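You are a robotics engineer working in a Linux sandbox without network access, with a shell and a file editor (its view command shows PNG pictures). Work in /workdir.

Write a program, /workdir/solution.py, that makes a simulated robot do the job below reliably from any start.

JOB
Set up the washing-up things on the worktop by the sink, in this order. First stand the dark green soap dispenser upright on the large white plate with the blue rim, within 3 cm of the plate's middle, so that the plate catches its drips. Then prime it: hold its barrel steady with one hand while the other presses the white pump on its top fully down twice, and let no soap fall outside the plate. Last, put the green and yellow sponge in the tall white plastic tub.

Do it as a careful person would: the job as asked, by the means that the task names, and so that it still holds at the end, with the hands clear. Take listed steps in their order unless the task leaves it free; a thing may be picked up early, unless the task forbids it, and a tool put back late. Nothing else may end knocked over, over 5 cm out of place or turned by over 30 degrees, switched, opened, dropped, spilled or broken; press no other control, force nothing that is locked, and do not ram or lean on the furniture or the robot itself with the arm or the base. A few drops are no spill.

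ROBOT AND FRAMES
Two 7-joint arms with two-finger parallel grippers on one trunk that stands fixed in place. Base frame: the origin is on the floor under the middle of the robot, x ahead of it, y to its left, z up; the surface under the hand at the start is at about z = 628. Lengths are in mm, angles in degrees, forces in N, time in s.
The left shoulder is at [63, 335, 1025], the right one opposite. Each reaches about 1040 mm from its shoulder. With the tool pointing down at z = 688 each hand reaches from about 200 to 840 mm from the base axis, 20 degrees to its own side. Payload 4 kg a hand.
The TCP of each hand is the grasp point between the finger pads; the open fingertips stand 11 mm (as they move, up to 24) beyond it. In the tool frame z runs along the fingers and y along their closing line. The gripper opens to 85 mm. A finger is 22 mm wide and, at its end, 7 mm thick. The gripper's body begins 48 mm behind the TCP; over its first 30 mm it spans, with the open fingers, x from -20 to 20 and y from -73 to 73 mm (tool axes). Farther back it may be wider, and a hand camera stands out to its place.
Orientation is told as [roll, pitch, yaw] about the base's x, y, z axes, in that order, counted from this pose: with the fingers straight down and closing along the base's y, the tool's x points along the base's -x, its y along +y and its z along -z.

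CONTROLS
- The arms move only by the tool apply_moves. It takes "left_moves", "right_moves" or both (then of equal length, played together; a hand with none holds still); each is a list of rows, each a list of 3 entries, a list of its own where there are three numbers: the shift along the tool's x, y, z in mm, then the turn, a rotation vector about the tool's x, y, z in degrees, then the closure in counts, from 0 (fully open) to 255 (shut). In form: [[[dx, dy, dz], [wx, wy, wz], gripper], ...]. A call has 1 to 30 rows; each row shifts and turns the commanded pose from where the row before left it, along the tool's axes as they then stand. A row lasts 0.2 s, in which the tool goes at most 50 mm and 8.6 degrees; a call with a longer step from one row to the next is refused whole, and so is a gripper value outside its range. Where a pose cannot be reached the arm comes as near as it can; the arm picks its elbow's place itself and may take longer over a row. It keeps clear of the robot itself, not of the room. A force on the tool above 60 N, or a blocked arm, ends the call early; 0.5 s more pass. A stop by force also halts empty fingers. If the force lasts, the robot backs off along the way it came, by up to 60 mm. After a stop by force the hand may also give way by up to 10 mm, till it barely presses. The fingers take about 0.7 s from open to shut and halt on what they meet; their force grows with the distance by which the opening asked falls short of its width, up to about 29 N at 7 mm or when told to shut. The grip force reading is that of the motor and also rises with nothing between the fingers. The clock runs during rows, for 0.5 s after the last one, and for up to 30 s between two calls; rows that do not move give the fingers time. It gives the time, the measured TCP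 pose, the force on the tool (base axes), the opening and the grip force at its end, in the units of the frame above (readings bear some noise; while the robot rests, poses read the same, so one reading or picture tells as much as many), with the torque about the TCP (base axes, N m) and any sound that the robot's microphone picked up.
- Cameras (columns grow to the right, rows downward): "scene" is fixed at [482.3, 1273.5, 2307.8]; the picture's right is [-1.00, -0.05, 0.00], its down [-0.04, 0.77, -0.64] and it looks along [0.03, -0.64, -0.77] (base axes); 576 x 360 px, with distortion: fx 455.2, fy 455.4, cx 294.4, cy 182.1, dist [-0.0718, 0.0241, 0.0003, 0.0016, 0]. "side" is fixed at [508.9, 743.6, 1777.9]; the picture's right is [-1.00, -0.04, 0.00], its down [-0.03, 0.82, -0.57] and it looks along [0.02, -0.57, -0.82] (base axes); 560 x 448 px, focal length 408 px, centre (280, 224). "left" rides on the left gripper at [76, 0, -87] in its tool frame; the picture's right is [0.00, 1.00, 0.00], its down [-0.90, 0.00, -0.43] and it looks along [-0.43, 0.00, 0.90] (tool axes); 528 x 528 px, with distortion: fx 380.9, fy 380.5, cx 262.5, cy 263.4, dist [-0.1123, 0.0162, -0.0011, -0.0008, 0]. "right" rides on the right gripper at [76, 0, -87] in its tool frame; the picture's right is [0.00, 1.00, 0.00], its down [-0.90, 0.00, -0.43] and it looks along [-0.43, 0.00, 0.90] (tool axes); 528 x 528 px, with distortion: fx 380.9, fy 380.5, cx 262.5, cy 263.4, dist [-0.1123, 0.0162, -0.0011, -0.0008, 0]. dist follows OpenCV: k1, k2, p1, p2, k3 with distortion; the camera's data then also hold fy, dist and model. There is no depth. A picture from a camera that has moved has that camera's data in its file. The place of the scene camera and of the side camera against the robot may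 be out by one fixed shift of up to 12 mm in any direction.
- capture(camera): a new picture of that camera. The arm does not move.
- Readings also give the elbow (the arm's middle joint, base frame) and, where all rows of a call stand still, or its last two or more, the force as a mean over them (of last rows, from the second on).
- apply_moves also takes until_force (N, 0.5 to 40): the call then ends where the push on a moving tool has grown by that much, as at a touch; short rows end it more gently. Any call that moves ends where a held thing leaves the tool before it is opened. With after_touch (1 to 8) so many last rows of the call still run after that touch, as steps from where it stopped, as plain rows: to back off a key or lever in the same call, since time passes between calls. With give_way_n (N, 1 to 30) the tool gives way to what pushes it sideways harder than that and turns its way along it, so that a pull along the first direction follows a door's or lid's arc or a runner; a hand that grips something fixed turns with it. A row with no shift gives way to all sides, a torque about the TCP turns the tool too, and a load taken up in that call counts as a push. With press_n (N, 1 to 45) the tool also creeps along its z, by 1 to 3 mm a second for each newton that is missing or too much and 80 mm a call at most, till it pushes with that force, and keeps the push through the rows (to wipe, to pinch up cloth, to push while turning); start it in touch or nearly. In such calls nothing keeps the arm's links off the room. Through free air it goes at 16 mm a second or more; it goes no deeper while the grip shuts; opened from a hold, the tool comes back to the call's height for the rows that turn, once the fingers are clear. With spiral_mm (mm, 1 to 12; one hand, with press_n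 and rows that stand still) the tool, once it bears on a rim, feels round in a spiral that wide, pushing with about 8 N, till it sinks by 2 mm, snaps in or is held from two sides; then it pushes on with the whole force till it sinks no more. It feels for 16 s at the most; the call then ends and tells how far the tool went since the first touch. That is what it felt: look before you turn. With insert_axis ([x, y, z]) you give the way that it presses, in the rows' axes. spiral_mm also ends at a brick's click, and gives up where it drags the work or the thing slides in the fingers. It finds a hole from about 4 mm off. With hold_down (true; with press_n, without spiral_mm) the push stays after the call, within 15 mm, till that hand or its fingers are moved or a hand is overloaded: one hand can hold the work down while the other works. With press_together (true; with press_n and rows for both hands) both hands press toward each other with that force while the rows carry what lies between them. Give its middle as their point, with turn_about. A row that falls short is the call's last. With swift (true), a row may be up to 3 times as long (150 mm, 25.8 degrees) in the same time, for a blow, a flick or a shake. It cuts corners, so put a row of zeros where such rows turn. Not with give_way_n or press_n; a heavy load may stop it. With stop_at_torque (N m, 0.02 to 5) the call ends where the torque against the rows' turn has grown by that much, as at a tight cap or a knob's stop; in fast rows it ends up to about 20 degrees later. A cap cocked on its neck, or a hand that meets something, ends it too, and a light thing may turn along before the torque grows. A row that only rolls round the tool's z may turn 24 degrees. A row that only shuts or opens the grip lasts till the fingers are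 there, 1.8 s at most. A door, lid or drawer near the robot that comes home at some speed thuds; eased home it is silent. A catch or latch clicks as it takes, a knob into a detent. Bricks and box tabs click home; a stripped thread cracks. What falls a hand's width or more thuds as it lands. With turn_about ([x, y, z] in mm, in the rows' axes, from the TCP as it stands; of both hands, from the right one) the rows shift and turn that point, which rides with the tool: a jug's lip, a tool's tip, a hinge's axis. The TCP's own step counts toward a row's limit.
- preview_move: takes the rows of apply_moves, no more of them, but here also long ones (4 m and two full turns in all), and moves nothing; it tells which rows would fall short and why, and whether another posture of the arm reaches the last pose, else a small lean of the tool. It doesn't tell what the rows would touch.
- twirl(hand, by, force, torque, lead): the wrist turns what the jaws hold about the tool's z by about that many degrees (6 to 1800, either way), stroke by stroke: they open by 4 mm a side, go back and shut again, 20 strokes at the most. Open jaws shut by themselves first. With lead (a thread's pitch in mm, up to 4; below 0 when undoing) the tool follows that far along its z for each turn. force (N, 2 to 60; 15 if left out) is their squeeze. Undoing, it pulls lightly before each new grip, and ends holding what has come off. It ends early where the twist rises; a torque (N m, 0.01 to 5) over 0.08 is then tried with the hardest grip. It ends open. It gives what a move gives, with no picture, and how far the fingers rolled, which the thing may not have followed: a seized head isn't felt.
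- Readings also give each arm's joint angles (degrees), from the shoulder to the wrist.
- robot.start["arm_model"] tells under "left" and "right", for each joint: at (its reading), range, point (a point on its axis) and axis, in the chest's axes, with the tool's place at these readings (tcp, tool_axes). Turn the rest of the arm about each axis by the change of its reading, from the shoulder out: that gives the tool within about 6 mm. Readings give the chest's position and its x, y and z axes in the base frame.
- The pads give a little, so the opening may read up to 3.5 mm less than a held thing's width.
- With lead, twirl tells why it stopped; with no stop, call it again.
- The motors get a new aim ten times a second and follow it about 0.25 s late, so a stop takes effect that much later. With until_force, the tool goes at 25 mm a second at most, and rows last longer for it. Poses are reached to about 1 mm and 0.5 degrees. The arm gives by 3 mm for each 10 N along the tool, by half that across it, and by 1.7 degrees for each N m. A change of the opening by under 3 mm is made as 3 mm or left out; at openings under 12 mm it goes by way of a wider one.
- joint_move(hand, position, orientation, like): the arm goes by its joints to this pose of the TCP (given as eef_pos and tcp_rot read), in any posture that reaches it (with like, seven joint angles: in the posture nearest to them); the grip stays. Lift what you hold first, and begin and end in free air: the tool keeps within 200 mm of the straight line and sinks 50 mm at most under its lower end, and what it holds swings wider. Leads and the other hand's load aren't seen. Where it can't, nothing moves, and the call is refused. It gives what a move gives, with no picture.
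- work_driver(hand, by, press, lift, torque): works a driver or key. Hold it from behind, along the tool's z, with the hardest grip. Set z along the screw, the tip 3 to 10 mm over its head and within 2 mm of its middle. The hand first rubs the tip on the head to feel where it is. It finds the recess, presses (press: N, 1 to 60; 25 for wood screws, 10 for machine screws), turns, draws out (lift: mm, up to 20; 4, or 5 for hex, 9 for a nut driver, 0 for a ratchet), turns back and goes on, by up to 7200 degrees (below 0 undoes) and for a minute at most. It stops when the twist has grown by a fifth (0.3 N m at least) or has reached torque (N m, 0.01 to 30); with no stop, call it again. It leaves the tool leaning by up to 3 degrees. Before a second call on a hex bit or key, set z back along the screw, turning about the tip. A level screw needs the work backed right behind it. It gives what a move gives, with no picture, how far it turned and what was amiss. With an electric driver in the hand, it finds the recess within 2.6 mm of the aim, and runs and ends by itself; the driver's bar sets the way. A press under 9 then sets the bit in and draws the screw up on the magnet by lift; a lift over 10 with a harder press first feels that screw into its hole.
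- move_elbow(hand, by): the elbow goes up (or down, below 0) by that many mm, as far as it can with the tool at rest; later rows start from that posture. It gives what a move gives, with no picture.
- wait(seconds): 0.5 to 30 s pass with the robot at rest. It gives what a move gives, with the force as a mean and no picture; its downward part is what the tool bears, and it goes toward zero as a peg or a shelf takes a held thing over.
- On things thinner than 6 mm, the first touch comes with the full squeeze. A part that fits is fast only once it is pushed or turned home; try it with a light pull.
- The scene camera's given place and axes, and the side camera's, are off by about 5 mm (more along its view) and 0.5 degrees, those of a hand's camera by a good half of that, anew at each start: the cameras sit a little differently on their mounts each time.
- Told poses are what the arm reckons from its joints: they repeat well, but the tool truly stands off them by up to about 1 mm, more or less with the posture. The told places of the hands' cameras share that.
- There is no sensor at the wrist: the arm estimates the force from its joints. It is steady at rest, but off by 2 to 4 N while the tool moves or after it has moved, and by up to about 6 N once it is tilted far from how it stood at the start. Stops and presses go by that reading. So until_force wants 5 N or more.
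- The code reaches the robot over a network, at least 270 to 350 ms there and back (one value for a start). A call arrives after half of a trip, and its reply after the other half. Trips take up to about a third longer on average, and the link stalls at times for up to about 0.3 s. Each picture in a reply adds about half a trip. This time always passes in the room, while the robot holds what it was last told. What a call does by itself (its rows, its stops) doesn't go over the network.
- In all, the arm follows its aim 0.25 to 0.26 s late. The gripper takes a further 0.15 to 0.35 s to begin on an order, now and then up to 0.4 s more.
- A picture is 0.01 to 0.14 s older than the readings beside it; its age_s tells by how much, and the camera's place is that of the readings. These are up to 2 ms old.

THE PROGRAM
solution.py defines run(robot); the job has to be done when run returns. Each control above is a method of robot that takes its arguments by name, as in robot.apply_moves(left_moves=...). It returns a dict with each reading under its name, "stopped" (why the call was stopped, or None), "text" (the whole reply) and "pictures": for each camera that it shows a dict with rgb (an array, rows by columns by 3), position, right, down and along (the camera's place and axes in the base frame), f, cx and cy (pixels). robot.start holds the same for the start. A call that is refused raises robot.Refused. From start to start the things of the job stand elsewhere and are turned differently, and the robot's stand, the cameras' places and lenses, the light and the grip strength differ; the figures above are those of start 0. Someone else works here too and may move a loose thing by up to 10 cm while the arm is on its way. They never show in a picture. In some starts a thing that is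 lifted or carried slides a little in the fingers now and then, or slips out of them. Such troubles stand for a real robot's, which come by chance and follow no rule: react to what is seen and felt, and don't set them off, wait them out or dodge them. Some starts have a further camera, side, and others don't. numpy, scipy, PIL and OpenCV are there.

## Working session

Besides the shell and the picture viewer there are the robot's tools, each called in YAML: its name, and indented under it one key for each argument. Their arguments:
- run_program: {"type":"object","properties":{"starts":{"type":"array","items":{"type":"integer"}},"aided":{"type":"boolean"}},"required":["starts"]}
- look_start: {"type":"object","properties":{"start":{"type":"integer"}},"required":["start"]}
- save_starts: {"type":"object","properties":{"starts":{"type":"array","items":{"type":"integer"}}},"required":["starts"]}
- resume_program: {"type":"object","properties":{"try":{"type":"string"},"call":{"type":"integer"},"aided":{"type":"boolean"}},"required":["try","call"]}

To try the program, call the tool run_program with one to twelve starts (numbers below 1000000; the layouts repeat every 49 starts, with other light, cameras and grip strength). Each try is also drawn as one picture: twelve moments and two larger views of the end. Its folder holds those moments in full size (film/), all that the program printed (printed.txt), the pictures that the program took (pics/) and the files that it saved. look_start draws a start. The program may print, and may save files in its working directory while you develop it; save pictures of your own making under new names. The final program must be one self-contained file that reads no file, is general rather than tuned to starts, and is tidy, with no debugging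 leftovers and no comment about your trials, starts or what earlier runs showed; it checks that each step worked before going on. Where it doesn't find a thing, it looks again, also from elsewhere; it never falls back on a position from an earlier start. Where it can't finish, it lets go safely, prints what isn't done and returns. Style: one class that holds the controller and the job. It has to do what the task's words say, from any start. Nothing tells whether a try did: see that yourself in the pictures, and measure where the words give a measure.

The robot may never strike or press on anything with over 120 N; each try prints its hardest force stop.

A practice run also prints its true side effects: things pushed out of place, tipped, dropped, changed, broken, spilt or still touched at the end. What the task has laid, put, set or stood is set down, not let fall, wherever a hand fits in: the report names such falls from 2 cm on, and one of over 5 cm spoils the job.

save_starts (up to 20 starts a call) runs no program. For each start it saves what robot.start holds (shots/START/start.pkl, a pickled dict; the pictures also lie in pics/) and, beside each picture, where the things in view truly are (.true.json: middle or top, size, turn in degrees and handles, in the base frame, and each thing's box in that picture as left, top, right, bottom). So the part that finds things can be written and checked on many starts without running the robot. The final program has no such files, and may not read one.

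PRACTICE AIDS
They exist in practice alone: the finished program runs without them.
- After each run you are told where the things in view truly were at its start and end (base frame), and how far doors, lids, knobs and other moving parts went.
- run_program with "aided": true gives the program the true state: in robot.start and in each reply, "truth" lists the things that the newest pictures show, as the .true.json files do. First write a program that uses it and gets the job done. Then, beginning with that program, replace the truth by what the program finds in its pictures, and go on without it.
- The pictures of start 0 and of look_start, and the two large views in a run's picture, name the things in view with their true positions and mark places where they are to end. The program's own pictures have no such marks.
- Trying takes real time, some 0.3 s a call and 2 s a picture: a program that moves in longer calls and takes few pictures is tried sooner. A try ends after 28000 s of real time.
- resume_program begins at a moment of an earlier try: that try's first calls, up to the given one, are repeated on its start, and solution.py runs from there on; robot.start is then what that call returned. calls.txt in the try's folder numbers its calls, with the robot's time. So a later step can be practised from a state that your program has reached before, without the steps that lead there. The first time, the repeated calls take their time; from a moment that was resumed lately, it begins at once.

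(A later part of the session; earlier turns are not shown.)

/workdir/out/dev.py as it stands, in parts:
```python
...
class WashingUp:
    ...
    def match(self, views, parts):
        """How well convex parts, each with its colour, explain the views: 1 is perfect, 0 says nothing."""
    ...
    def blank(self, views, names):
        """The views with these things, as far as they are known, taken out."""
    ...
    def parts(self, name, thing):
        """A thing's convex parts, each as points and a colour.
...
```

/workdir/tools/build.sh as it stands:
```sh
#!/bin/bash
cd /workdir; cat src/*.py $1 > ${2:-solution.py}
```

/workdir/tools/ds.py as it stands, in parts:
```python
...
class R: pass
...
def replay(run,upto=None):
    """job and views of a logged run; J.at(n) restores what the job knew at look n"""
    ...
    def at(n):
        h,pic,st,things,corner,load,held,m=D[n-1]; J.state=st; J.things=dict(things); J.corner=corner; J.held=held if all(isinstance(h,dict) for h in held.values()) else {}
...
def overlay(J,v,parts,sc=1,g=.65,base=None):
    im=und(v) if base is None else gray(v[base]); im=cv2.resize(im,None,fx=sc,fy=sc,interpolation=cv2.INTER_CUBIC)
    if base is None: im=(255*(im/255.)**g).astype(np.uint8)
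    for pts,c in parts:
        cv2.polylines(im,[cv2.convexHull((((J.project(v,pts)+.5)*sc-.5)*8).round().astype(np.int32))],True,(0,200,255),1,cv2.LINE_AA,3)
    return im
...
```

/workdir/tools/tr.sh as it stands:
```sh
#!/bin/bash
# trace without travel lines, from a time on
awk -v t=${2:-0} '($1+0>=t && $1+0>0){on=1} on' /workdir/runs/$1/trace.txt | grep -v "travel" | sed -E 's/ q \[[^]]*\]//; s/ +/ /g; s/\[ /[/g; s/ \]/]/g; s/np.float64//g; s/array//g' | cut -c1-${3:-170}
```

run_program:
  starts: [1004,1012,1013,1014,1015,1016,1018,1019,1020,1021,1022,1023]

```text
start 1004: the program ran to its end; ended at 295 s after 136 calls; force stops 0; side effects: none; picture: runs/028_start1004/film.png
truly, at the start (base frame, mm): dish soap dispenser middle [801.0, -206.0, 875.0], turned 116.0 degrees; dinner plate middle [685.0, 388.0, 824.0], turned -45.0 degrees; soap pump middle [809.0, -202.0, 965.0], slid to -0.0 (shut 0.0, open 14.0); sponge middle [455.0, 273.0, 826.0]; white tub middle [805.0, 69.0, 875.0], turned -90.0 degrees; muddy lime middle [470.0, 149.0, 829.0], turned -90.0 degrees; muddy lime middle [420.0, 89.0, 828.0], turned -90.0 degrees; sink tap spout middle [742.0, -562.0, 1154.0], turned to 0.0 degrees (shut 0.0, open 60.0); dish brush middle [400.0, 510.0, 830.0], turned -85.0 degrees; tall glass middle [700.0, 58.0, 868.0], turned -90.0 degrees
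truly, at the end (base frame, mm): dish soap dispenser middle [685.0, 389.0, 879.0], turned 165.0 degrees; dinner plate middle [685.0, 388.0, 824.0], turned -45.0 degrees; soap pump middle [688.0, 398.0, 969.0], slid to -0.0 (shut 0.0, open 14.0); sponge middle [815.0, 68.0, 861.0]; white tub middle [805.0, 69.0, 875.0], turned -90.0 degrees; tall glass middle [700.0, 58.0, 868.0], turned -90.0 degrees; bag of chayote middle [795.0, -120.0, 1234.0], turned -90.0 degrees; muddy lime middle [420.0, 89.0, 828.0], turned -90.0 degrees; opened fish sauce bottle cap middle [770.0, 610.0, 1004.0], turned -90.0 degrees; muddy lime middle [470.0, 149.0, 829.0], turned -90.0 degrees; bag of lemons middle [794.0, -298.0, 1236.0], turned -90.0 degrees; opened fish sauce bottle middle [770.0, 610.0, 910.0], turned -90.0 degrees; dish brush middle [400.0, 510.0, 830.0], turned -85.0 degrees; rice bowl middle [815.0, -332.0, 842.0], turned -90.0 degrees; rice bowl middle [490.0, -222.0, 656.0], turned -90.0 degrees; noodle bowl middle [660.0, -243.0, 668.0], turned -90.0 degrees
truly, parts that move: soap pump slides from 0 (shut) to 14 (open) mm: -0 at the start, -0 to 14 on the way, -0 at the end; sink tap spout turns from 0 (shut) to 60 (open) degrees: 0 at the start, 0 to 0 on the way, 0 at the end; sink tap lever turns from 0 (shut) to 40 (open) degrees: -0 at the start, -0 to -0 on the way, -0 at the end; top window-side drawer slides from 0 (shut) to 360 (open) mm: -0 at the start, -0 to -0 on the way, -0 at the end
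Stroke 1: the pump went down by 14.6 mm, to its stop.
Stroke 2: the pump went down by 14.4 mm, to its stop.
Done: the primed dispenser stands 2 mm from the plate's middle, and the sponge is in the tub.

start 1012: the program ran to its end; ended at 521 s after 206 calls; force stops 0; side effects: none; picture: runs/028_start1012/film.png
truly, at the start (base frame, mm): dish soap dispenser middle [753.0, -175.0, 875.0], turned -12.0 degrees; dinner plate middle [541.0, 132.0, 824.0], turned -180.0 degrees; soap pump middle [751.0, -184.0, 965.0], slid to -0.0 (shut 0.0, open 14.0); sponge middle [339.0, 291.0, 826.0]; white tub middle [755.0, 88.0, 875.0], turned -79.0 degrees; sink tap spout middle [692.0, -562.0, 1154.0], turned to 0.0 degrees (shut 0.0, open 60.0); muddy lime middle [385.0, 60.0, 829.0], turned -90.0 degrees; muddy lime middle [335.0, 0.0, 828.0], turned -90.0 degrees
truly, at the end (base frame, mm): dish soap dispenser middle [552.0, 140.0, 879.0], turned 54.0 degrees; dinner plate middle [541.0, 132.0, 824.0], turned -180.0 degrees; soap pump middle [560.0, 134.0, 969.0], slid to -0.0 (shut 0.0, open 14.0); sponge middle [754.0, 89.0, 861.0]; white tub middle [755.0, 88.0, 875.0], turned -79.0 degrees; muddy lime middle [385.0, 60.0, 829.0], turned -90.0 degrees; tall glass middle [615.0, -31.0, 868.0], turned -90.0 degrees; bag of chayote middle [745.0, -120.0, 1234.0], turned -90.0 degrees; muddy lime middle [335.0, 0.0, 828.0], turned -90.0 degrees; bag of lemons middle [744.0, -298.0, 1236.0], turned -90.0 degrees; sink tap spout middle [692.0, -562.0, 1154.0], turned to 0.0 degrees (shut 0.0, open 60.0)
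truly, parts that move: soap pump slides from 0 (shut) to 14 (open) mm: -0 at the start, -0 to 14 on the way, -0 at the end; sink tap spout turns from 0 (shut) to 60 (open) degrees: 0 at the start, 0 to 0 on the way, 0 at the end; sink tap lever turns from 0 (shut) to 40 (open) degrees: -0 at the start, -0 to -0 on the way, -0 at the end; top window-side drawer slides from 0 (shut) to 360 (open) mm: -0 at the start, -0 to -0 on the way, -0 at the end
Setback: the dispenser is no longer where it was.
Setback: the dispenser is no longer where it was.
Setback: the dispenser is no longer where it was.
Stroke 1: the pump went down by 15.2 mm, to its stop.
Stroke 2: the pump went down by 15.1 mm, to its stop.
Done: the primed dispenser stands 14 mm from the plate's middle, and the sponge is in the tub.

start 1013: the program ran to its end; ended at 295 s after 132 calls; force stops 0; side effects: none; picture: runs/028_start1013/film.png
truly, at the start (base frame, mm): dish soap dispenser middle [761.0, -136.0, 875.0], turned 124.0 degrees; dinner plate middle [550.0, 489.0, 824.0], turned 6.0 degrees; sponge middle [351.0, 349.0, 826.0]; white tub middle [746.0, 293.0, 875.0], turned 7.0 degrees; sink tap spout middle [692.0, -512.0, 1154.0], turned to 0.0 degrees (shut 0.0, open 60.0); sink tap lever middle [787.0, -514.0, 883.0], turned to -0.0 degrees (shut 0.0, open 40.0); muddy lime middle [370.0, 175.0, 828.0], turned -90.0 degrees; muddy lime middle [420.0, 235.0, 829.0], turned -90.0 degrees; bag of lemons middle [744.0, -248.0, 1236.0], turned -90.0 degrees
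truly, at the end (base frame, mm): dish soap dispenser middle [550.0, 490.0, 879.0], turned 163.0 degrees; dinner plate middle [550.0, 489.0, 824.0], turned 6.0 degrees; soap pump middle [553.0, 499.0, 969.0], slid to -0.0 (shut 0.0, open 14.0); sponge middle [746.0, 294.0, 861.0]; white tub middle [746.0, 293.0, 875.0], turned 7.0 degrees; opened fish sauce bottle cap middle [720.0, 660.0, 1004.0], turned -90.0 degrees; dish brush middle [350.0, 560.0, 830.0], turned -85.0 degrees; opened fish sauce bottle middle [720.0, 660.0, 910.0], turned -90.0 degrees; sink tap spout middle [692.0, -512.0, 1154.0], turned to 0.0 degrees (shut 0.0, open 60.0); muddy lime middle [420.0, 235.0, 829.0], turned -90.0 degrees; bag of lemons middle [744.0, -248.0, 1236.0], turned -90.0 degrees; mung bean jar lid middle [710.0, 780.0, 915.0], turned -90.0 degrees
truly, parts that move: sink tap spout turns from 0 (shut) to 60 (open) degrees: 0 at the start, 0 to 0 on the way, 0 at the end; sink tap lever turns from 0 (shut) to 40 (open) degrees: -0 at the start, -0 to -0 on the way, -0 at the end; soap pump slides from 0 (shut) to 14 (open) mm: -0 at the start, -0 to 14 on the way, -0 at the end; top window-side drawer slides from 0 (shut) to 360 (open) mm: -0 at the start, -0 to -0 on the way, -0 at the end; tomato ketchup bottle flip lid turns from 0 (shut) to 150 (open) degrees: -0 at the start, -0 to -0 on the way, -0 at the end
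Stroke 1: the pump went down by 13.8 mm, to its stop.
Stroke 2: the pump went down by 14.1 mm, to its stop.
Done: the primed dispenser stands 2 mm from the plate's middle, and the sponge is in the tub.

start 1014: the program ran to its end; ended at 298 s after 134 calls; force stops 0; side effects: none; picture: runs/028_start1014/film.png
truly, at the start (base frame, mm): dish soap dispenser middle [775.0, -187.0, 875.0], turned 146.0 degrees; dinner plate middle [563.0, 428.0, 824.0], turned -177.0 degrees; soap pump middle [780.0, -179.0, 965.0], slid to -0.0 (shut 0.0, open 14.0); sponge middle [372.0, 318.0, 826.0]; white tub middle [739.0, 235.0, 875.0], turned 6.0 degrees; muddy lime middle [420.0, 180.0, 829.0], turned -90.0 degrees; muddy lime middle [370.0, 120.0, 828.0], turned -90.0 degrees; sink tap spout middle [692.0, -562.0, 1154.0], turned to 0.0 degrees (shut 0.0, open 60.0); dish brush middle [350.0, 510.0, 830.0], turned -85.0 degrees; tall glass middle [650.0, 89.0, 868.0], turned -90.0 degrees
truly, at the end (base frame, mm): dish soap dispenser middle [564.0, 429.0, 879.0], turned 179.0 degrees; dinner plate middle [563.0, 428.0, 824.0], turned -177.0 degrees; soap pump middle [564.0, 438.0, 969.0], slid to -0.0 (shut 0.0, open 14.0); sponge middle [740.0, 235.0, 861.0]; white tub middle [739.0, 235.0, 875.0], turned 6.0 degrees; opened fish sauce bottle cap middle [720.0, 610.0, 1004.0], turned -90.0 degrees; dish brush middle [350.0, 510.0, 830.0], turned -85.0 degrees; opened fish sauce bottle middle [720.0, 610.0, 910.0], turned -90.0 degrees; muddy lime middle [420.0, 180.0, 829.0], turned -90.0 degrees; bag of lemons middle [744.0, -298.0, 1236.0], turned -90.0 degrees; sink tap spout middle [692.0, -562.0, 1154.0], turned to 0.0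 degrees (shut 0.0, open 60.0); mung bean jar lid middle [710.0, 730.0, 915.0], turned -90.0 degrees
truly, parts that move: soap pump slides from 0 (shut) to 14 (open) mm: -0 at the start, -0 to 14 on the way, -0 at the end; sink tap spout turns from 0 (shut) to 60 (open) degrees: 0 at the start, 0 to 0 on the way, 0 at the end; sink tap lever turns from 0 (shut) to 40 (open) degrees: -0 at the start, -0 to -0 on the way, -0 at the end; top window-side drawer slides from 0 (shut) to 360 (open) mm: -0 at the start, -0 to -0 on the way, -0 at the end; tomato ketchup bottle flip lid turns from 0 (shut) to 150 (open) degrees: -0 at the start, -0 to -0 on the way, -0 at the end
Stroke 1: the pump went down by 14.0 mm, to its stop.
Stroke 2: the pump went down by 14.6 mm, to its stop.
Done: the primed dispenser stands 1 mm from the plate's middle, and the sponge is in the tub.

start 1015: the program ran to its end; ended at 290 s after 131 calls; force stops 0; side effects: none; picture: runs/028_start1015/film.png
truly, at the start (base frame, mm): dish soap dispenser middle [820.0, -136.0, 875.0], turned 52.0 degrees; dinner plate middle [662.0, 415.0, 824.0], turned 71.0 degrees; soap pump middle [827.0, -142.0, 965.0], slid to -0.0 (shut 0.0, open 14.0); sponge middle [459.0, 284.0, 826.0]; white tub middle [805.0, 86.0, 875.0], turned -90.0 degrees; muddy lime middle [470.0, 166.0, 829.0], turned -90.0 degrees; muddy lime middle [420.0, 106.0, 828.0], turned -90.0 degrees; sink tap spout middle [742.0, -562.0, 1154.0], turned to 0.0 degrees (shut 0.0, open 60.0); dish brush middle [400.0, 510.0, 830.0], turned -85.0 degrees; tall glass middle [700.0, 75.0, 868.0], turned -90.0 degrees
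truly, at the end (base frame, mm): dish soap dispenser middle [661.0, 414.0, 879.0], turned 82.0 degrees; dinner plate middle [662.0, 415.0, 824.0], turned 71.0 degrees; soap pump middle [670.0, 412.0, 969.0], slid to -0.0 (shut 0.0, open 14.0); sponge middle [813.0, 83.0, 861.0]; white tub middle [805.0, 86.0, 875.0], turned -90.0 degrees; tall glass middle [700.0, 75.0, 868.0], turned -90.0 degrees; bag of chayote middle [798.0, -119.0, 1234.0], turned -90.0 degrees; opened fish sauce bottle cap middle [770.0, 610.0, 1004.0], turned -90.0 degrees; muddy lime middle [420.0, 106.0, 828.0], turned -90.0 degrees; muddy lime middle [470.0, 166.0, 829.0], turned -90.0 degrees; opened fish sauce bottle middle [770.0, 610.0, 910.0], turned -90.0 degrees; bag of lemons middle [794.0, -298.0, 1236.0], turned -90.0 degrees; dish brush middle [400.0, 510.0, 830.0], turned -85.0 degrees; mung bean jar lid middle [760.0, 730.0, 915.0], turned -90.0 degrees; rice bowl middle [815.0, -332.0, 842.0], turned -90.0 degrees; rice bowl middle [490.0, -222.0, 656.0], turned -90.0 degrees
truly, parts that move: soap pump slides from 0 (shut) to 14 (open) mm: -0 at the start, -0 to 14 on the way, -0 at the end; sink tap spout turns from 0 (shut) to 60 (open) degrees: 0 at the start, 0 to 0 on the way, 0 at the end; sink tap lever turns from 0 (shut) to 40 (open) degrees: -0 at the start, -0 to -0 on the way, -0 at the end; tomato ketchup bottle flip lid turns from 0 (shut) to 150 (open) degrees: -0 at the start, -0 to -0 on the way, -0 at the end
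Stroke 1: the pump went down by 12.9 mm, to its stop.
Stroke 2: the pump went down by 13.5 mm, to its stop.
Done: the primed dispenser stands 1 mm from the plate's middle, and the sponge is in the tub.

start 1016: the program ran to its end; ended at 322 s after 140 calls; force stops 0; side effects: none; picture: runs/028_start1016/film.png
truly, at the start (base frame, mm): dish soap dispenser middle [817.0, -224.0, 875.0], turned 84.0 degrees; dinner plate middle [643.0, 323.0, 824.0], turned 56.0 degrees; soap pump middle [826.0, -225.0, 965.0], slid to -0.0 (shut 0.0, open 14.0); sponge middle [362.0, 137.0, 826.0]; white tub middle [805.0, 32.0, 875.0], turned -90.0 degrees; muddy lime middle [420.0, 52.0, 828.0], turned -90.0 degrees; muddy lime middle [470.0, 112.0, 829.0], turned -90.0 degrees; bag of chayote middle [795.0, -170.0, 1234.0], turned -90.0 degrees; bag of lemons middle [794.0, -348.0, 1236.0], turned -90.0 degrees
truly, at the end (base frame, mm): dish soap dispenser middle [643.0, 325.0, 879.0], turned 106.0 degrees; dinner plate middle [643.0, 323.0, 824.0], turned 56.0 degrees; soap pump middle [652.0, 327.0, 969.0], slid to -0.0 (shut 0.0, open 14.0); sponge middle [816.0, 27.0, 861.0]; white tub middle [805.0, 32.0, 875.0], turned -90.0 degrees; tall glass middle [700.0, 21.0, 868.0], turned -90.0 degrees; muddy lime middle [420.0, 52.0, 828.0], turned -90.0 degrees; muddy lime middle [470.0, 112.0, 829.0], turned -90.0 degrees; bag of chayote middle [795.0, -170.0, 1234.0], turned -90.0 degrees; opened fish sauce bottle cap middle [770.0, 560.0, 1004.0], turned -90.0 degrees; dish brush middle [400.0, 460.0, 830.0], turned -85.0 degrees; opened fish sauce bottle middle [770.0, 560.0, 910.0], turned -90.0 degrees; bag of lemons middle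 [794.0, -348.0, 1236.0], turned -90.0 degrees
truly, parts that move: soap pump slides from 0 (shut) to 14 (open) mm: -0 at the start, -0 to 14 on the way, -0 at the end; sink tap spout turns from 0 (shut) to 60 (open) degrees: 0 at the start, 0 to 0 on the way, 0 at the end; sink tap lever turns from 0 (shut) to 40 (open) degrees: -0 at the start, -0 to -0 on the way, -0 at the end; top window-side drawer slides from 0 (shut) to 360 (open) mm: -0 at the start, -0 to -0 on the way, -0 at the end
Stroke 1: the pump went down by 14.2 mm, to its stop.
Stroke 2: the pump went down by 14.1 mm, to its stop.
Done: the primed dispenser stands 2 mm from the plate's middle, and the sponge is in the tub.

start 1018: the program ran to its end; ended at 303 s after 137 calls; force stops 0; side effects: none; picture: runs/028_start1018/film.png
truly, at the start (base frame, mm): dish soap dispenser middle [771.0, -145.0, 875.0], turned -58.0 degrees; dinner plate middle [520.0, 304.0, 824.0], turned -90.0 degrees; soap pump middle [763.0, -150.0, 965.0], slid to -0.0 (shut 0.0, open 14.0); sponge middle [297.0, 276.0, 826.0]; white tub middle [721.0, 261.0, 875.0], turned 142.0 degrees; sink tap spout middle [692.0, -562.0, 1154.0], turned to 0.0 degrees (shut 0.0, open 60.0); muddy lime middle [370.0, 104.0, 828.0], turned -90.0 degrees; muddy lime middle [420.0, 164.0, 829.0], turned -90.0 degrees
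truly, at the end (base frame, mm): dish soap dispenser middle [521.0, 303.0, 879.0], turned 111.0 degrees; dinner plate middle [520.0, 304.0, 824.0], turned -90.0 degrees; soap pump middle [530.0, 307.0, 969.0], slid to -0.0 (shut 0.0, open 14.0); sponge middle [722.0, 262.0, 861.0]; white tub middle [721.0, 261.0, 875.0], turned 142.0 degrees; muddy lime middle [420.0, 164.0, 829.0], turned -90.0 degrees; dish brush middle [350.0, 510.0, 830.0], turned -85.0 degrees; muddy lime middle [370.0, 104.0, 828.0], turned -90.0 degrees; tall glass middle [650.0, 73.0, 868.0], turned -90.0 degrees; opened fish sauce bottle cap middle [720.0, 610.0, 1004.0], turned -90.0 degrees; bag of lemons middle [744.0, -298.0, 1236.0], turned -90.0 degrees; sink tap spout middle [692.0, -562.0, 1154.0], turned to 0.0 degrees (shut 0.0, open 60.0)
truly, parts that move: soap pump slides from 0 (shut) to 14 (open) mm: -0 at the start, -0 to 14 on the way, -0 at the end; sink tap spout turns from 0 (shut) to 60 (open) degrees: 0 at the start, 0 to 0 on the way, 0 at the end; sink tap lever turns from 0 (shut) to 40 (open) degrees: -0 at the start, -0 to -0 on the way, -0 at the end; top window-side drawer slides from 0 (shut) to 360 (open) mm: -0 at the start, -0 to -0 on the way, -0 at the end
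Stroke 1: the pump went down by 13.8 mm, to its stop.
Stroke 2: the pump went down by 14.4 mm, to its stop.
Done: the primed dispenser stands 1 mm from the plate's middle, and the sponge is in the tub.

start 1019: the program ran to its end; ended at 298 s after 133 calls; force stops 0; side effects: none; picture: runs/028_start1019/film.png
truly, at the start (base frame, mm): dish soap dispenser middle [767.0, -102.0, 875.0], turned 41.0 degrees; dinner plate middle [558.0, 520.0, 824.0], turned 2.0 degrees; soap pump middle [773.0, -109.0, 965.0], slid to -0.0 (shut 0.0, open 14.0); sponge middle [515.0, 223.0, 826.0]; white tub middle [758.0, 283.0, 875.0], turned 114.0 degrees; sink tap spout middle [692.0, -512.0, 1154.0], turned to 0.0 degrees (shut 0.0, open 60.0); muddy lime middle [370.0, 139.0, 828.0], turned -90.0 degrees; muddy lime middle [420.0, 199.0, 829.0], turned -90.0 degrees; sink tap lever middle [787.0, -514.0, 883.0], turned to -0.0 degrees (shut 0.0, open 40.0); bag of lemons middle [744.0, -248.0, 1236.0], turned -90.0 degrees
truly, at the end (base frame, mm): dish soap dispenser middle [560.0, 522.0, 879.0], turned 71.0 degrees; dinner plate middle [558.0, 520.0, 824.0], turned 2.0 degrees; soap pump middle [569.0, 519.0, 969.0], slid to -0.0 (shut 0.0, open 14.0); sponge middle [765.0, 285.0, 861.0]; white tub middle [758.0, 283.0, 875.0], turned 114.0 degrees; opened fish sauce bottle cap middle [720.0, 660.0, 1004.0], turned -90.0 degrees; dish brush middle [350.0, 560.0, 830.0], turned -85.0 degrees; opened fish sauce bottle middle [720.0, 660.0, 910.0], turned -90.0 degrees; sink tap spout middle [692.0, -512.0, 1154.0], turned to 0.0 degrees (shut 0.0, open 60.0); mung bean jar lid middle [710.0, 780.0, 915.0], turned -90.0 degrees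; bag of lemons middle [744.0, -248.0, 1236.0], turned -90.0 degrees; mung bean jar middle [710.0, 780.0, 865.0], turned -90.0 degrees; muddy lime middle [420.0, 199.0, 829.0], turned -90.0 degrees
truly, parts that move: soap pump slides from 0 (shut) to 14 (open) mm: -0 at the start, -0 to 14 on the way, -0 at the end; sink tap spout turns from 0 (shut) to 60 (open) degrees: 0 at the start, 0 to 0 on the way, 0 at the end; sink tap lever turns from 0 (shut) to 40 (open) degrees: -0 at the start, -0 to -0 on the way, -0 at the end; top window-side drawer slides from 0 (shut) to 360 (open) mm: -0 at the start, -0 to -0 on the way, -0 at the end; tomato ketchup bottle flip lid turns from 0 (shut) to 150 (open) degrees: -0 at the start, -0 to -0 on the way, -0 at the end
Stroke 1: the pump went down by 13.8 mm, to its stop.
Stroke 2: the pump went down by 14.3 mm, to its stop.
Done: the primed dispenser stands 2 mm from the plate's middle, and the sponge is in the tub.

start 1020: the program ran to its end; ended at 348 s after 155 calls; force stops 0; side effects: none; picture: runs/028_start1020/film.png
truly, at the start (base frame, mm): dish soap dispenser middle [748.0, -101.0, 875.0], turned -75.0 degrees; dinner plate middle [608.0, 424.0, 824.0], turned 149.0 degrees; soap pump middle [739.0, -104.0, 965.0], slid to -0.0 (shut 0.0, open 14.0); sponge middle [310.0, 315.0, 826.0]; white tub middle [598.0, 79.0, 875.0], turned -111.0 degrees; muddy lime middle [370.0, 238.0, 828.0], turned -90.0 degrees; muddy lime middle [420.0, 298.0, 829.0], turned -90.0 degrees; sink tap spout middle [692.0, -512.0, 1154.0], turned to 0.0 degrees (shut 0.0, open 60.0); tall glass middle [650.0, 207.0, 868.0], turned -90.0 degrees; bag of chayote middle [745.0, -70.0, 1234.0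], turned -90.0 degrees; dish brush middle [350.0, 560.0, 830.0], turned -85.0 degrees
truly, at the end (base frame, mm): dish soap dispenser middle [608.0, 421.0, 879.0], turned 165.0 degrees; dinner plate middle [608.0, 424.0, 824.0], turned 149.0 degrees; soap pump middle [610.0, 430.0, 969.0], slid to -0.0 (shut 0.0, open 14.0); sponge middle [599.0, 78.0, 862.0]; white tub middle [598.0, 79.0, 875.0], turned -111.0 degrees; opened fish sauce bottle cap middle [720.0, 660.0, 1004.0], turned -90.0 degrees; tall glass middle [650.0, 207.0, 868.0], turned -90.0 degrees; muddy lime middle [420.0, 298.0, 829.0], turned -90.0 degrees; opened fish sauce bottle middle [720.0, 660.0, 910.0], turned -90.0 degrees; dish brush middle [350.0, 560.0, 830.0], turned -85.0 degrees; sink tap spout middle [692.0, -512.0, 1154.0], turned to 0.0 degrees (shut 0.0, open 60.0); muddy lime middle [370.0, 238.0, 828.0], turned -90.0 degrees; bag of lemons middle [744.0, -248.0, 1236.0], turned -90.0 degrees
truly, parts that move: soap pump slides from 0 (shut) to 14 (open) mm: -0 at the start, -0 to 14 on the way, -0 at the end; sink tap spout turns from 0 (shut) to 60 (open) degrees: 0 at the start, 0 to 0 on the way, 0 at the end; sink tap lever turns from 0 (shut) to 40 (open) degrees: -0 at the start, -0 to -0 on the way, -0 at the end; top window-side drawer slides from 0 (shut) to 360 (open) mm: -0 at the start, -0 to -0 on the way, -0 at the end
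Stroke 1: the pump went down by 14.6 mm, to its stop.
Stroke 2: the pump went down by 14.6 mm, to its stop.
Done: the primed dispenser stands 1 mm from the plate's middle, and the sponge is in the tub.

start 1021: the program ran to its end; ended at 302 s after 135 calls; force stops 0; side effects: none; picture: runs/028_start1021/film.png
truly, at the start (base frame, mm): dish soap dispenser middle [765.0, -231.0, 875.0], turned 141.0 degrees; dinner plate middle [569.0, 369.0, 824.0], turned 150.0 degrees; soap pump middle [771.0, -224.0, 965.0], slid to -0.0 (shut 0.0, open 14.0); sponge middle [306.0, 232.0, 826.0]; white tub middle [755.0, 47.0, 875.0], turned -90.0 degrees; muddy lime middle [420.0, 127.0, 829.0], turned -90.0 degrees; muddy lime middle [370.0, 67.0, 828.0], turned -90.0 degrees; tall glass middle [650.0, 36.0, 868.0], turned -90.0 degrees; sink tap spout middle [692.0, -612.0, 1154.0], turned to 0.0 degrees (shut 0.0, open 60.0); dish brush middle [350.0, 460.0, 830.0], turned -85.0 degrees
truly, at the end (base frame, mm): dish soap dispenser middle [569.0, 369.0, 879.0], turned 173.0 degrees; dinner plate middle [569.0, 369.0, 824.0], turned 150.0 degrees; soap pump middle [570.0, 378.0, 969.0], slid to -0.0 (shut 0.0, open 14.0); sponge middle [755.0, 45.0, 861.0]; white tub middle [755.0, 47.0, 875.0], turned -90.0 degrees; opened fish sauce bottle cap middle [720.0, 560.0, 1004.0], turned -90.0 degrees; dish brush middle [350.0, 460.0, 830.0], turned -85.0 degrees; opened fish sauce bottle middle [720.0, 560.0, 910.0], turned -90.0 degrees; muddy lime middle [420.0, 127.0, 829.0], turned -90.0 degrees; bag of lemons middle [744.0, -348.0, 1236.0], turned -90.0 degrees; mung bean jar lid middle [710.0, 680.0, 915.0], turned -90.0 degrees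; bag of chayote middle [745.0, -170.0, 1234.0], turned -90.0 degrees
truly, parts that move: soap pump slides from 0 (shut) to 14 (open) mm: -0 at the start, -0 to 14 on the way, -0 at the end; sink tap spout turns from 0 (shut) to 60 (open) degrees: 0 at the start, 0 to 0 on the way, 0 at the end; sink tap lever turns from 0 (shut) to 40 (open) degrees: -0 at the start, -0 to -0 on the way, -0 at the end; top window-side drawer slides from 0 (shut) to 360 (open) mm: -0 at the start, -0 to -0 on the way, -0 at the end; tomato ketchup bottle flip lid turns from 0 (shut) to 150 (open) degrees: -0 at the start, -0 to -0 on the way, -0 at the end
Stroke 1: the pump went down by 14.2 mm, to its stop.
Stroke 2: the pump went down by 13.6 mm, to its stop.
Done: the primed dispenser stands 1 mm from the plate's middle, and the sponge is in the tub.

start 1022: the program ran to its end; ended at 321 s after 136 calls; force stops 0; side effects: none; picture: runs/028_start1022/film.png
truly, at the start (base frame, mm): dish soap dispenser middle [782.0, -196.0, 875.0], turned 155.0 degrees; dinner plate middle [640.0, 315.0, 824.0], turned -172.0 degrees; soap pump middle [786.0, -188.0, 965.0], slid to -0.0 (shut 0.0, open 14.0); sponge middle [424.0, 293.0, 826.0]; white tub middle [755.0, 112.0, 875.0], turned -90.0 degrees; sink tap spout middle [692.0, -562.0, 1154.0], turned to 0.0 degrees (shut 0.0, open 60.0); muddy lime middle [370.0, 132.0, 828.0], turned -90.0 degrees; muddy lime middle [420.0, 192.0, 829.0], turned -90.0 degrees
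truly, at the end (base frame, mm): dish soap dispenser middle [642.0, 318.0, 879.0], turned -160.0 degrees; dinner plate middle [640.0, 315.0, 824.0], turned -172.0 degrees; soap pump middle [639.0, 327.0, 969.0], slid to -0.0 (shut 0.0, open 14.0); sponge middle [760.0, 113.0, 861.0]; white tub middle [755.0, 112.0, 875.0], turned -90.0 degrees; opened fish sauce bottle cap middle [720.0, 610.0, 1004.0], turned -90.0 degrees; tall glass middle [650.0, 101.0, 868.0], turned -90.0 degrees; muddy lime middle [420.0, 192.0, 829.0], turned -90.0 degrees; opened fish sauce bottle middle [720.0, 610.0, 910.0], turned -90.0 degrees; bag of lemons middle [744.0, -298.0, 1236.0], turned -90.0 degrees; sink tap spout middle [692.0, -562.0, 1154.0], turned to 0.0 degrees (shut 0.0, open 60.0); dish brush middle [350.0, 510.0, 830.0], turned -85.0 degrees; muddy lime middle [370.0, 132.0, 828.0], turned -90.0 degrees
truly, parts that move: soap pump slides from 0 (shut) to 14 (open) mm: -0 at the start, -0 to 14 on the way, -0 at the end; sink tap spout turns from 0 (shut) to 60 (open) degrees: 0 at the start, 0 to 0 on the way, 0 at the end; sink tap lever turns from 0 (shut) to 40 (open) degrees: -0 at the start, -0 to -0 on the way, -0 at the end; top window-side drawer slides from 0 (shut) to 360 (open) mm: -0 at the start, -0 to -0 on the way, -0 at the end
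Setback: the plate is out of the right hand's reach.
Stroke 1: the pump went down by 15.1 mm, to its stop.
Stroke 2: the pump went down by 15.0 mm, to its stop.
Done: the primed dispenser stands 3 mm from the plate's middle, and the sponge is in the tub.

start 1023: the program ran to its end; ended at 305 s after 137 calls; force stops 0; side effects: none; picture: runs/028_start1023/film.png
truly, at the start (base frame, mm): dish soap dispenser middle [804.0, -139.0, 875.0], turned 139.0 degrees; dinner plate middle [764.0, 386.0, 824.0], turned -52.0 degrees; soap pump middle [810.0, -132.0, 965.0], slid to -0.0 (shut 0.0, open 14.0); sponge middle [385.0, 190.0, 826.0]; white tub middle [784.0, 119.0, 875.0], turned -1.0 degrees; muddy lime middle [420.0, 40.0, 828.0], turned -90.0 degrees; muddy lime middle [470.0, 100.0, 829.0], turned -90.0 degrees
truly, at the end (base frame, mm): dish soap dispenser middle [768.0, 386.0, 879.0], turned 170.0 degrees; dinner plate middle [764.0, 386.0, 824.0], turned -52.0 degrees; soap pump middle [769.0, 395.0, 969.0], slid to -0.0 (shut 0.0, open 14.0); sponge middle [785.0, 117.0, 861.0]; white tub middle [784.0, 119.0, 875.0], turned -1.0 degrees; opened fish sauce bottle cap middle [770.0, 610.0, 1004.0], turned -90.0 degrees; opened fish sauce bottle middle [770.0, 610.0, 910.0], turned -90.0 degrees; mung bean jar lid middle [760.0, 730.0, 915.0], turned -90.0 degrees
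truly, parts that move: soap pump slides from 0 (shut) to 14 (open) mm: -0 at the start, -0 to 14 on the way, -0 at the end; sink tap spout turns from 0 (shut) to 60 (open) degrees: 0 at the start, 0 to 0 on the way, 0 at the end; sink tap lever turns from 0 (shut) to 40 (open) degrees: -0 at the start, -0 to -0 on the way, -0 at the end; top window-side drawer slides from 0 (shut) to 360 (open) mm: -0 at the start, -0 to -0 on the way, -0 at the end
Stroke 1: the pump went down by 12.4 mm, to its stop.
Stroke 2: the pump went down by 13.0 mm, to its stop.
Done: the primed dispenser stands 3 mm from the plate's middle, and the sponge is in the tub.
```

```bash
cd /workdir; tools/tr.sh 028_start1012 0 150 | grep -v "^look\|nudge" | sed -n '7,75p' | cut -c1-140
```

```text
 find plate True [541. 132.1 810.] [0.97] 
 on plate None
 find dispenser True [756. -174.6 814.] [0.85, 0.85] (87, ([0., 0., 1.]))
65.7 stand_dispenser/grip_barrel/slide r [755.2 -174.2 878.7 15.1 69.7] F [0.4, 0.3, -0.5] g 85.1 0.1 
67.9 grip_barrel/take_hold/set_gap r [755.1 -174.6 879. 14.9 69.8] F [-0.2, -0.2, 0.2] g 72.5 39.4 
70.0 stand_dispenser/lift_dispenser/slide r [755. -174.4 895.2 15. 69.8] F [1.0, -0.4, -5.1] g 72.5 39.4 
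 slip [-1.4 -2.3 -1.7] 0.8 hang 66.6 True
75.3 lower_onto_plate/carry/slide r [643.7 -165.6 910.3 33.2 71.2] F [0.2, 0.3, -6.6] g 72.5 39.8 
77.4 lower_onto_plate/carry/slide r [532.2 -107.2 929.3 51.7 71.8] F [-1.1, -0.1, -4.0] g 72.5 39.7 
79.7 lower_onto_plate/carry/slide r [489.7 5.1 940.7 62.6 71.5] F [0.6, 0.5, -4.6] g 72.5 39.6 
81.8 lower_onto_plate/carry/slide r [541.4 132.2 924.9 66. 70.] F [-1.2, 1.6, -5.6] g 72.5 39.7 
 find plate True [541.1 131.2 810.] [0.81] 
 slip [-0.7 -3.1 -1.3] 0.79 hang 65.3 True
87.0 lower_onto_plate/set_down/slide r [541.9 132.7 900.4 66. 69.8] F [0.4, 0.2, -5.2] g 72.5 39.8 
89.8 lower_onto_plate/set_down/slide r [541.4 132. 883. 66. 70.3] F [-1.3, 0.3, -3.4] g 72.5 39.4 stopped in row 10 (right hand): the force 
91.5 lower_onto_plate/set_down/slide r [541.5 132.3 882.9 65.9 70.2] F [-0.7, 0.4, -3.3] g 72.5 39.3 stopped in row 4 (right hand): the forc
 find plate True [541. 131.2 810.] [0.84] 
93.8 stand_dispenser/let_go/set_gap r [541.6 132.4 883.1 65.9 70.2] F [-0.2, 0.3, -0.9] g 85.1 0.0 
96.1 run/stand_dispenser/slide r [511.3 63.4 890.5 65.9 70.1] F [-0.4, 1.3, -0.5] g 85.1 0.1 
 find plate True [540.4 131.6 810.] [0.94] 
 on plate (([540.2, 129.8, 818.]), 0.71, -50)
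 find dispenser True [559. 139.6 818.] [0.47, 0.52, 0.37, 0.46] (150, ([0., 0., 1.]))
RECOVER the dispenser is no longer where it was prime/hold_barrel/grip_barrel
116.2 recover/let_go/set_gap l [494.2 150.8 1146.2 -22.7 14.9] F [0.1, -0.5, 0.7] g 85.1 0.0 
117.3 recover/let_go/set_gap r [465.6 137.6 881.8 -6.1 70.1] F [0.4, -0.8, -1.7] g 85.1 0.0 
 find plate True [540.7 131.5 810.] [0.91] 
 on plate (([540.3, 129.8, 818.]), 0.71, -50)
 find dispenser True [559.9 139.1 818.] [0.47, 0.52, 0.37, 0.47] (156, ([0., 0., 1.]))
RECOVER the dispenser is no longer where it was prime/hold_barrel/grip_barrel
153.4 recover/let_go/set_gap l [493.7 151.2 1146.2 -23. 14.9] F [1.4, -2.5, -0.8] g 85.1 0.0 
154.5 recover/let_go/set_gap r [465.8 137.7 881.7 -5.8 69.9] F [0.6, -0.1, -0.5] g 85.1 0.0 
 find plate True [540.5 132. 810.] [0.91] 
 on plate (([540.1, 129.6, 818.]), 0.72, -50)
 find dispenser True [560.8 139.7 818.] [0.47, 0.52, 0.36, 0.47] (151, ([0., 0., 1.]))
RECOVER the dispenser is no longer where it was prime/hold_barrel/grip_barrel
190.4 recover/let_go/set_gap l [494.3 151.5 1146.5 -23. 14.9] F [-0.4, -2.0, -0.3] g 85.1 0.0 
191.5 recover/let_go/set_gap r [465.8 137.2 882.2 -6.2 69.9] F [0.3, -1.8, -1.6] g 85.1 0.1 
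 find plate True [540.9 131.9 810.] [0.9] 
 on plate (([540.5, 130.3, 818.]), 0.72, -50)
 find dispenser True [557.4 139.8 818.] [0.47, 0.52, 0.36, 0.45] (150, ([0., 0., 1.]))
229.0 hold_barrel/grip_barrel/slide r [541.6 140.6 881.9 -6.3 69.9] F [-0.8, -0.3, -1.1] g 85.1 0.1 
231.0 grip_barrel/take_hold/set_gap r [541.6 140.7 882.5 -6.4 70.] F [0.2, -2.7, 1.4] g 72.9 39.8 
233.3 run/prime/set_gap l [493.6 151.4 1146.4 -22.9 15.1] F [0.5, -1.3, 0.0] g 0.0 32.2 
237.4 run/prime/slide l [540.8 140.9 1017.4 0.3 0.] F [-0.2, -1.4, -0.4] g 0.0 32.1 
253.4 run/prime/press_pump l [542.1 140.9 1017.3 0.3 0.] F [-0.3, -0.7, -1.2] g 0.0 32.1 
269.9 run/prime/press_pump l [543.5 141.1 1017.2 0.3 0.] F [1.0, -0.9, -1.1] g 0.0 32.0 
272.9 run/run/prime l [543.5 141.1 1017.2 0.3 0.] F [1.0, -0.7, -1.0] g 0.0 32.1 
274.4 run/prime/slide l [541.4 141.3 1047.5 -0.2 0.1] F [1.2, -0.9, -0.1] g 0.0 32.3 
275.7 prime/let_go/set_gap r [541.4 141.3 881.6 -6.3 69.8] F [0.6, -0.8, -2.1] g 85.1 0.1 
278.0 run/prime/slide r [466. 149.4 881.5 -6.2 70.1] F [1.2, -1.6, -1.8] g 85.1 0.1 
280.1 run/prime/set_gap l [541.8 141.5 1047.2 -0.2 0.1] F [1.5, -0.9, -0.3] g 85.1 0.0 
 find plate True [540.3 132. 810.] [0.93] 
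 on plate (([552.1, 139.2, 818.]), 0.7, -35)
 find tub True [754.1 87.8 810.] [0.89] 
 find sponge True [338.9 290.2 826.] [0.93, 0.52, 0.56] (-22, ([0., 0., 1.]))
 find sponge True [340.2 292. 826.] [0.93, 0.41, 0.67] (158, ([0., 0., 1.]))
329.8 stand_up/grip_from_above/set_gap l [362.6 280.7 911.8 158.1 48.] F [1.3, -1.2, -0.3] g 82.3 0.1 
332.4 stand_up/grip_from_above/slide l [364. 282.9 835.3 158.1 48.1] F [0.9, -0.1, -1.1] g 82.3 0.0 
334.2 grip_from_above/take_hold/set_gap l [364.6 282.8 836.8 158.3 47.9] F [2.4, -0.8, 1.7] g 50.8 5.8 
335.9 stand_up/grip_from_above/slide l [363.8 282.3 861.6 158.3 47.8] F [1.5, -0.5, -0.9] g 50.4 4.8 
 slip [3.5 -0.3 -1.2] 0.83 hang 25.6 True
342.3 stand_up/carry/slide l [343.7 277. 912.2 132.5 18.9] F [0.2, -1.5, 0.1] g 50.4 5.3 
346.2 stand_up/carry/slide l [334.4 292.6 916.7 105.9 -13.4] F [1.2, -0.7, 1.1] g 50.4 4.7 
350.2 stand_up/carry/slide l [340.4 300.6 908.6 78.4 -42.4] F [1.9, -1.1, 0.1] g 50.4 4.9 
 slip [1.9 0.8 -0.4] 0.84 hang 74.6 True
354.1 stand_up/set_down/slide l [339.8 300. 884.7 78.5 -42.5] F [1.1, -1.4, 0.0] g 50.4 4.6 
355.9 stand_up/let_go/set_gap l [340. 300.1 884.6 78.5 -42.1] F [0.9, -1.3, -1.4] g 82.3 0.0 
358.2 stand_sponge/stand_up/slide l [352.1 360.2 903.4 78. -42.3] F [1.2, -2.1, -0.4] g 82.3 0.0 
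359.8 stand_sponge/stand_up/set_gap l [351.8 359.8 903.7 78.1 -42.3] F [1.1, -1.2, -1.4] g 85.1 0.0 
```

```bash
cd /workdir; tools/tr.sh 028_start1022 0 150 | grep -v "^look\|nudge" | sed -n '7,45p' | cut -c1-140
```

```text
 find plate True [640.6 316.8 810.] [0.86] 
 on plate None
 find dispenser True [785.2 -196. 814.] [0.82, 0.82] (60, ([0., 0., 1.]))
67.2 stand_dispenser/grip_barrel/slide r [781.3 -194.6 877.6 -3.1 70.2] F [2.1, -0.3, 2.1] g 85.2 0.1 
70.1 grip_barrel/take_hold/set_gap r [781. -194.9 878. -3.1 70.2] F [1.9, 0.3, 1.4] g 73.2 29.0 
72.4 stand_dispenser/lift_dispenser/slide r [772.8 -195.4 894.1 -3.2 69.9] F [1.3, -1.4, -3.3] g 73.2 28.7 
 slip [1.8 -0.8 1.9] 0.76 hang 63.0 True
78.0 lower_onto_plate/carry/slide r [677.4 -115.3 899.7 11.7 68.9] F [1.8, -0.8, -0.9] g 73.2 28.6 
80.1 lower_onto_plate/carry/slide r [562.9 -17.5 905.3 29.1 66.8] F [2.1, -0.9, -2.9] g 73.2 28.3 
82.2 lower_onto_plate/carry/slide r [512.3 101.1 943.2 34.2 68.6] F [1.4, 0.6, -2.2] g 73.2 28.7 
84.3 lower_onto_plate/carry/slide r [581.2 218.4 931.4 38.6 69.] F [1.1, 0.2, -4.2] g 73.2 28.7 
86.2 lower_onto_plate/carry/slide r [640.5 317. 921.5 42.1 69.9] F [-0.2, -0.4, -2.3] g 73.2 28.3 
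 find plate True [801.9 86.9 810.] [0.63] 
 slip [2.2 0.9 1.3] 0.79 hang 62.9 True
RECOVER the plate is out of the right hand's reach stand_dispenser/<genexpr>/lower_onto_plate/cheapest
92.3 put_down/carry/slide r [640.9 317.1 898.7 41.8 69.8] F [1.1, 0.9, -3.4] g 73.2 28.3 
95.2 put_down/set_down/slide r [641.3 317.5 882. 41.9 70.2] F [1.8, 0.3, 0.2] g 73.2 28.7 stopped in row 10 (right hand): the force on the t
96.8 put_down/set_down/slide r [641.1 317. 882.1 41.8 70.] F [2.3, 0.5, -0.1] g 73.2 29.0 stopped in row 3 (right hand): the force on the to
97.9 recover/let_go/set_gap l [590.4 319.4 1145.8 -1.5 15.] F [-1.7, 0.8, -0.6] g 85.2 0.1 
99.4 recover/let_go/set_gap r [641. 316.7 882.3 41.8 70.] F [0.7, -0.8, 1.9] g 85.2 0.0 
101.9 recover/back_off/slide r [582.2 263.2 882.9 41.8 70.] F [2.4, -0.4, 1.9] g 85.2 0.1 
 find plate True [641.8 316.5 810.] [0.89] 
 find plate True [640.3 317.1 810.] [0.82] 
 on plate (([641.6, 319.1, 818.]), 0.67, 110)
 find plate True [640.4 317.4 810.] [0.82] 
 on plate (([641.8, 319.2, 818.]), 0.67, 110)
 find dispenser True [642.8 319.1 818.] [0.83, 0.83] (120, ([0., 0., 1.]))
141.3 hold_barrel/grip_barrel/slide r [642.5 318.7 882.7 56.8 69.8] F [1.1, 0.8, -0.4] g 85.2 0.0 
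143.5 grip_barrel/take_hold/set_gap r [643. 318.9 882.3 56.7 69.8] F [0.6, 0.9, -0.2] g 73.2 28.8 
146.4 run/prime/set_gap l [590.9 318.5 1145.7 -2.1 15.1] F [0.5, 1.8, -0.5] g 0.0 23.4 
150.2 run/prime/slide l [642.4 318.1 1017.6 -0. -0.1] F [-3.0, 1.4, -0.8] g 0.0 23.8 
166.1 run/prime/press_pump l [642.1 318.3 1017.4 -0. -0.1] F [-0.9, 1.2, -0.5] g 0.0 23.6 
182.2 run/prime/press_pump l [642.2 318.5 1017.5 -0. -0.1] F [-0.1, 1.9, -0.6] g 0.0 23.0 
185.1 run/run/prime l [642.2 318.5 1017.5 -0. -0.1] F [0.0, 1.9, -0.6] g 0.0 23.3 
186.6 run/prime/slide l [642.2 318.8 1047.1 -0. 0.1] F [-1.0, 2.5, 0.2] g 0.0 23.3 
188.1 prime/let_go/set_gap r [642.9 319. 882.3 56.7 69.8] F [0.7, 0.7, -0.2] g 85.2 0.0 
191.2 run/prime/slide r [602.1 255.8 882. 56.7 69.8] F [0.7, -0.3, 0.6] g 85.2 0.1 
193.3 run/prime/set_gap l [642.2 318.8 1046.9 -0. 0.1] F [-1.0, 2.5, 0.5] g 84.8 0.1 
 find plate True [640.6 317.4 810.] [0.79] 
```

```bash
cd /workdir; grep -n -B1 "find dispenser True \[559\|find dispenser True \[ *559" runs/028_start1012/trace.txt | head -3; grep -n -B1 "find plate True \[801" runs/028_start1022/trace.txt; cat tools/lk.py; cat tools/t7.py | head -30
```

```text
59-look 15 right
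60:  find dispenser True [559.  139.6 818. ] [0.47, 0.52, 0.37, 0.46] (150, array([0., 0., 1.]))
--
44-look 11 left
45:  find plate True [801.9  86.9 810. ] [0.63] 
"""montage of logged looks: run cols scale n n n (append o for overlays)"""
import sys; sys.path.insert(0,'/workdir/tools')
from ds import *
run,cols,sc=sys.argv[1],int(sys.argv[2]),float(sys.argv[3]); ims=[]
ns=sys.argv[4:]
J,V=replay(run,max(int(n.rstrip('o')) for n in ns))
for a in ns:
    n=int(a.rstrip('o')); J.at(n)
    parts=[p for k,t in J.things.items() for p in J.parts(k,t) if np.all((p[0]-J.eye(V[n]))@V[n]['matrix'][2]>20)] if a.endswith('o') else []
    im=overlay(J,V[n],parts,1,.8)[30:570,30:570]; im=cv2.resize(im,None,fx=sc,fy=sc,interpolation=cv2.INTER_AREA); cv2.putText(im,str(n),(5,18),0,.6,(0,255,255),2); ims.append(im)
while len(ims)%cols: ims.append(ims[0]*0)
cv2.imwrite('/workdir/out/a.png',np.vstack([np.hstack(ims[i:i+cols]) for i in range(0,len(ims),cols)]))
import sys; sys.path.insert(0,'/workdir/tools')
from ds import *
ims=[]
cases=[(a.split(':')[0],int(a.split(':')[1])) for a in sys.argv[1:]]
for run,n in cases:
    J,V=replay(run,n); J.at(n); h=V[n]['hand']; J.look=lambda h:V[n]
    J.held[h].setdefault('checked',J.gap(h))
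    g=J.check_hold(h); P=J.parts('dispenser',J.things['dispenser'])
    print(run,n,g,J.held[h]['slip'],round(J.match([V[n]],P[:5]),2),round(J.hang(h),1),J.gap(h))
    ims.append(cv2.resize(overlay(J,V[n],P,1,.8)[30:570,30:570],None,fx=.7,fy=.7,interpolation=cv2.INTER_AREA))
while len(ims)%4: ims.append(ims[0]*0)
cv2.imwrite('/workdir/out/a.png',np.vstack([np.hstack(ims[i:i+4]) for i in range(0,len(ims),4)]))
```

```bash
cd /workdir; tools/build.sh "" out/dev.py; cat tools/ds.py; cat > tools/t12.py <<'EOF'
import sys; sys.path.insert(0,'/workdir/tools')
from ds import *
J,V=replay('028_start1012',15); J.at(15); v=V[15]
a=overlay(J,v,J.parts('dispenser',J.things['dispenser']),1,.8)[30:570,30:570]
b=cv2.cvtColor(((v['bottle']+1)*127).astype(np.uint8),cv2.COLOR_GRAY2BGR)[30:570,30:570]
print(J.match([v],J.parts('dispenser',J.things['dispenser'])))
J,V=replay('028_start1022',11); J.at(11); v=V[11]
c=overlay(J,v,J.parts('plate',J.things['plate']),1,.8)[30:570,30:570]
print(J.match(J.blank([v],['dispenser']),J.parts('plate',J.things['plate'])))
cv2.imwrite('/workdir/out/a.png',cv2.resize(np.hstack([a,b,c]),None,fx=.8,fy=.8,interpolation=cv2.INTER_AREA))
EOF
python tools/t12.py
```

```text
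import sys,pickle,cv2,numpy as np,time
sys.path[:0]=['/workdir/tools','/workdir/out']
from rect import hs,vs
import dev
np.set_printoptions(precision=1,suppress=True,linewidth=170)
STARTS=(5,46,31,37,21,1,9,32,23,67,89,124)
class R: pass
def load(s,run='007'):
    L=pickle.load(open(f'/workdir/runs/{run}_start{s}/log.pkl','rb'))
    r=R(); r.start=L[0][2]; J=dev.WashingUp(r); V=[]; T={}
    for h,pic,st,tr in L:
        J.state=st; v=J.view(h,pic); v['pic']=pic; V.append(v)
        for t in tr or []: T.setdefault(t['name'],t)
    return J,V,T
def und(v):
    p=v['pic']; K=np.array([[p['f'],0,p['cx']],[0,p['fy'],p['cy']],[0,0,1]])
    g=cv2.initUndistortRectifyMap(K,p['dist'],None,dev.PINHOLE,(600,600),cv2.CV_32FC1)
    return cv2.remap(p['rgb'][:,:,::-1].copy(),*g,cv2.INTER_LINEAR)
def gray(m): return np.repeat(((m+1)*127).astype(np.uint8)[...,None],3,2)
import glob
def replay(run,upto=None):
    """job and views of a logged run; J.at(n) restores what the job knew at look n"""
    fs=sorted(glob.glob(f'/workdir/runs/{run}/look*.pkl'))[:upto]; D=[pickle.load(open(f,'rb')) for f in fs]
    r=R(); r.start=D[0][2] if 'arm_model' in D[0][2] else pickle.load(open('/workdir/shots/0/start.pkl','rb')); J=dev.WashingUp(r); V={}
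    def at(n):
        h,pic,st,things,corner,load,held,m=D[n-1]; J.state=st; J.things=dict(things); J.corner=corner; J.held=held if all(isinstance(h,dict) for h in held.values()) else {}
    for n,d in enumerate(D,1):
        at(n); V[n]=J.view(d[0],d[1]); V[n]['pic']=d[1]
    J.at=at
    return J,V
def overlay(J,v,parts,sc=1,g=.65,base=None):
    im=und(v) if base is None else gray(v[base]); im=cv2.resize(im,None,fx=sc,fy=sc,interpolation=cv2.INTER_CUBIC)
    if base is None: im=(255*(im/255.)**g).astype(np.uint8)
    for pts,c in parts:
        cv2.polylines(im,[cv2.convexHull((((J.project(v,pts)+.5)*sc-.5)*8).round().astype(np.int32))],True,(0,200,255),1,cv2.LINE_AA,3)
    return im
from scipy.spatial.transform import Rotation
def disp(x,y,z,yaw): return {'place':np.array([x,y,z],float),'axes':Rotation.from_euler('z',yaw-90,degrees=True).as_matrix()}
0.43654308387172636
0.608452873597211
```

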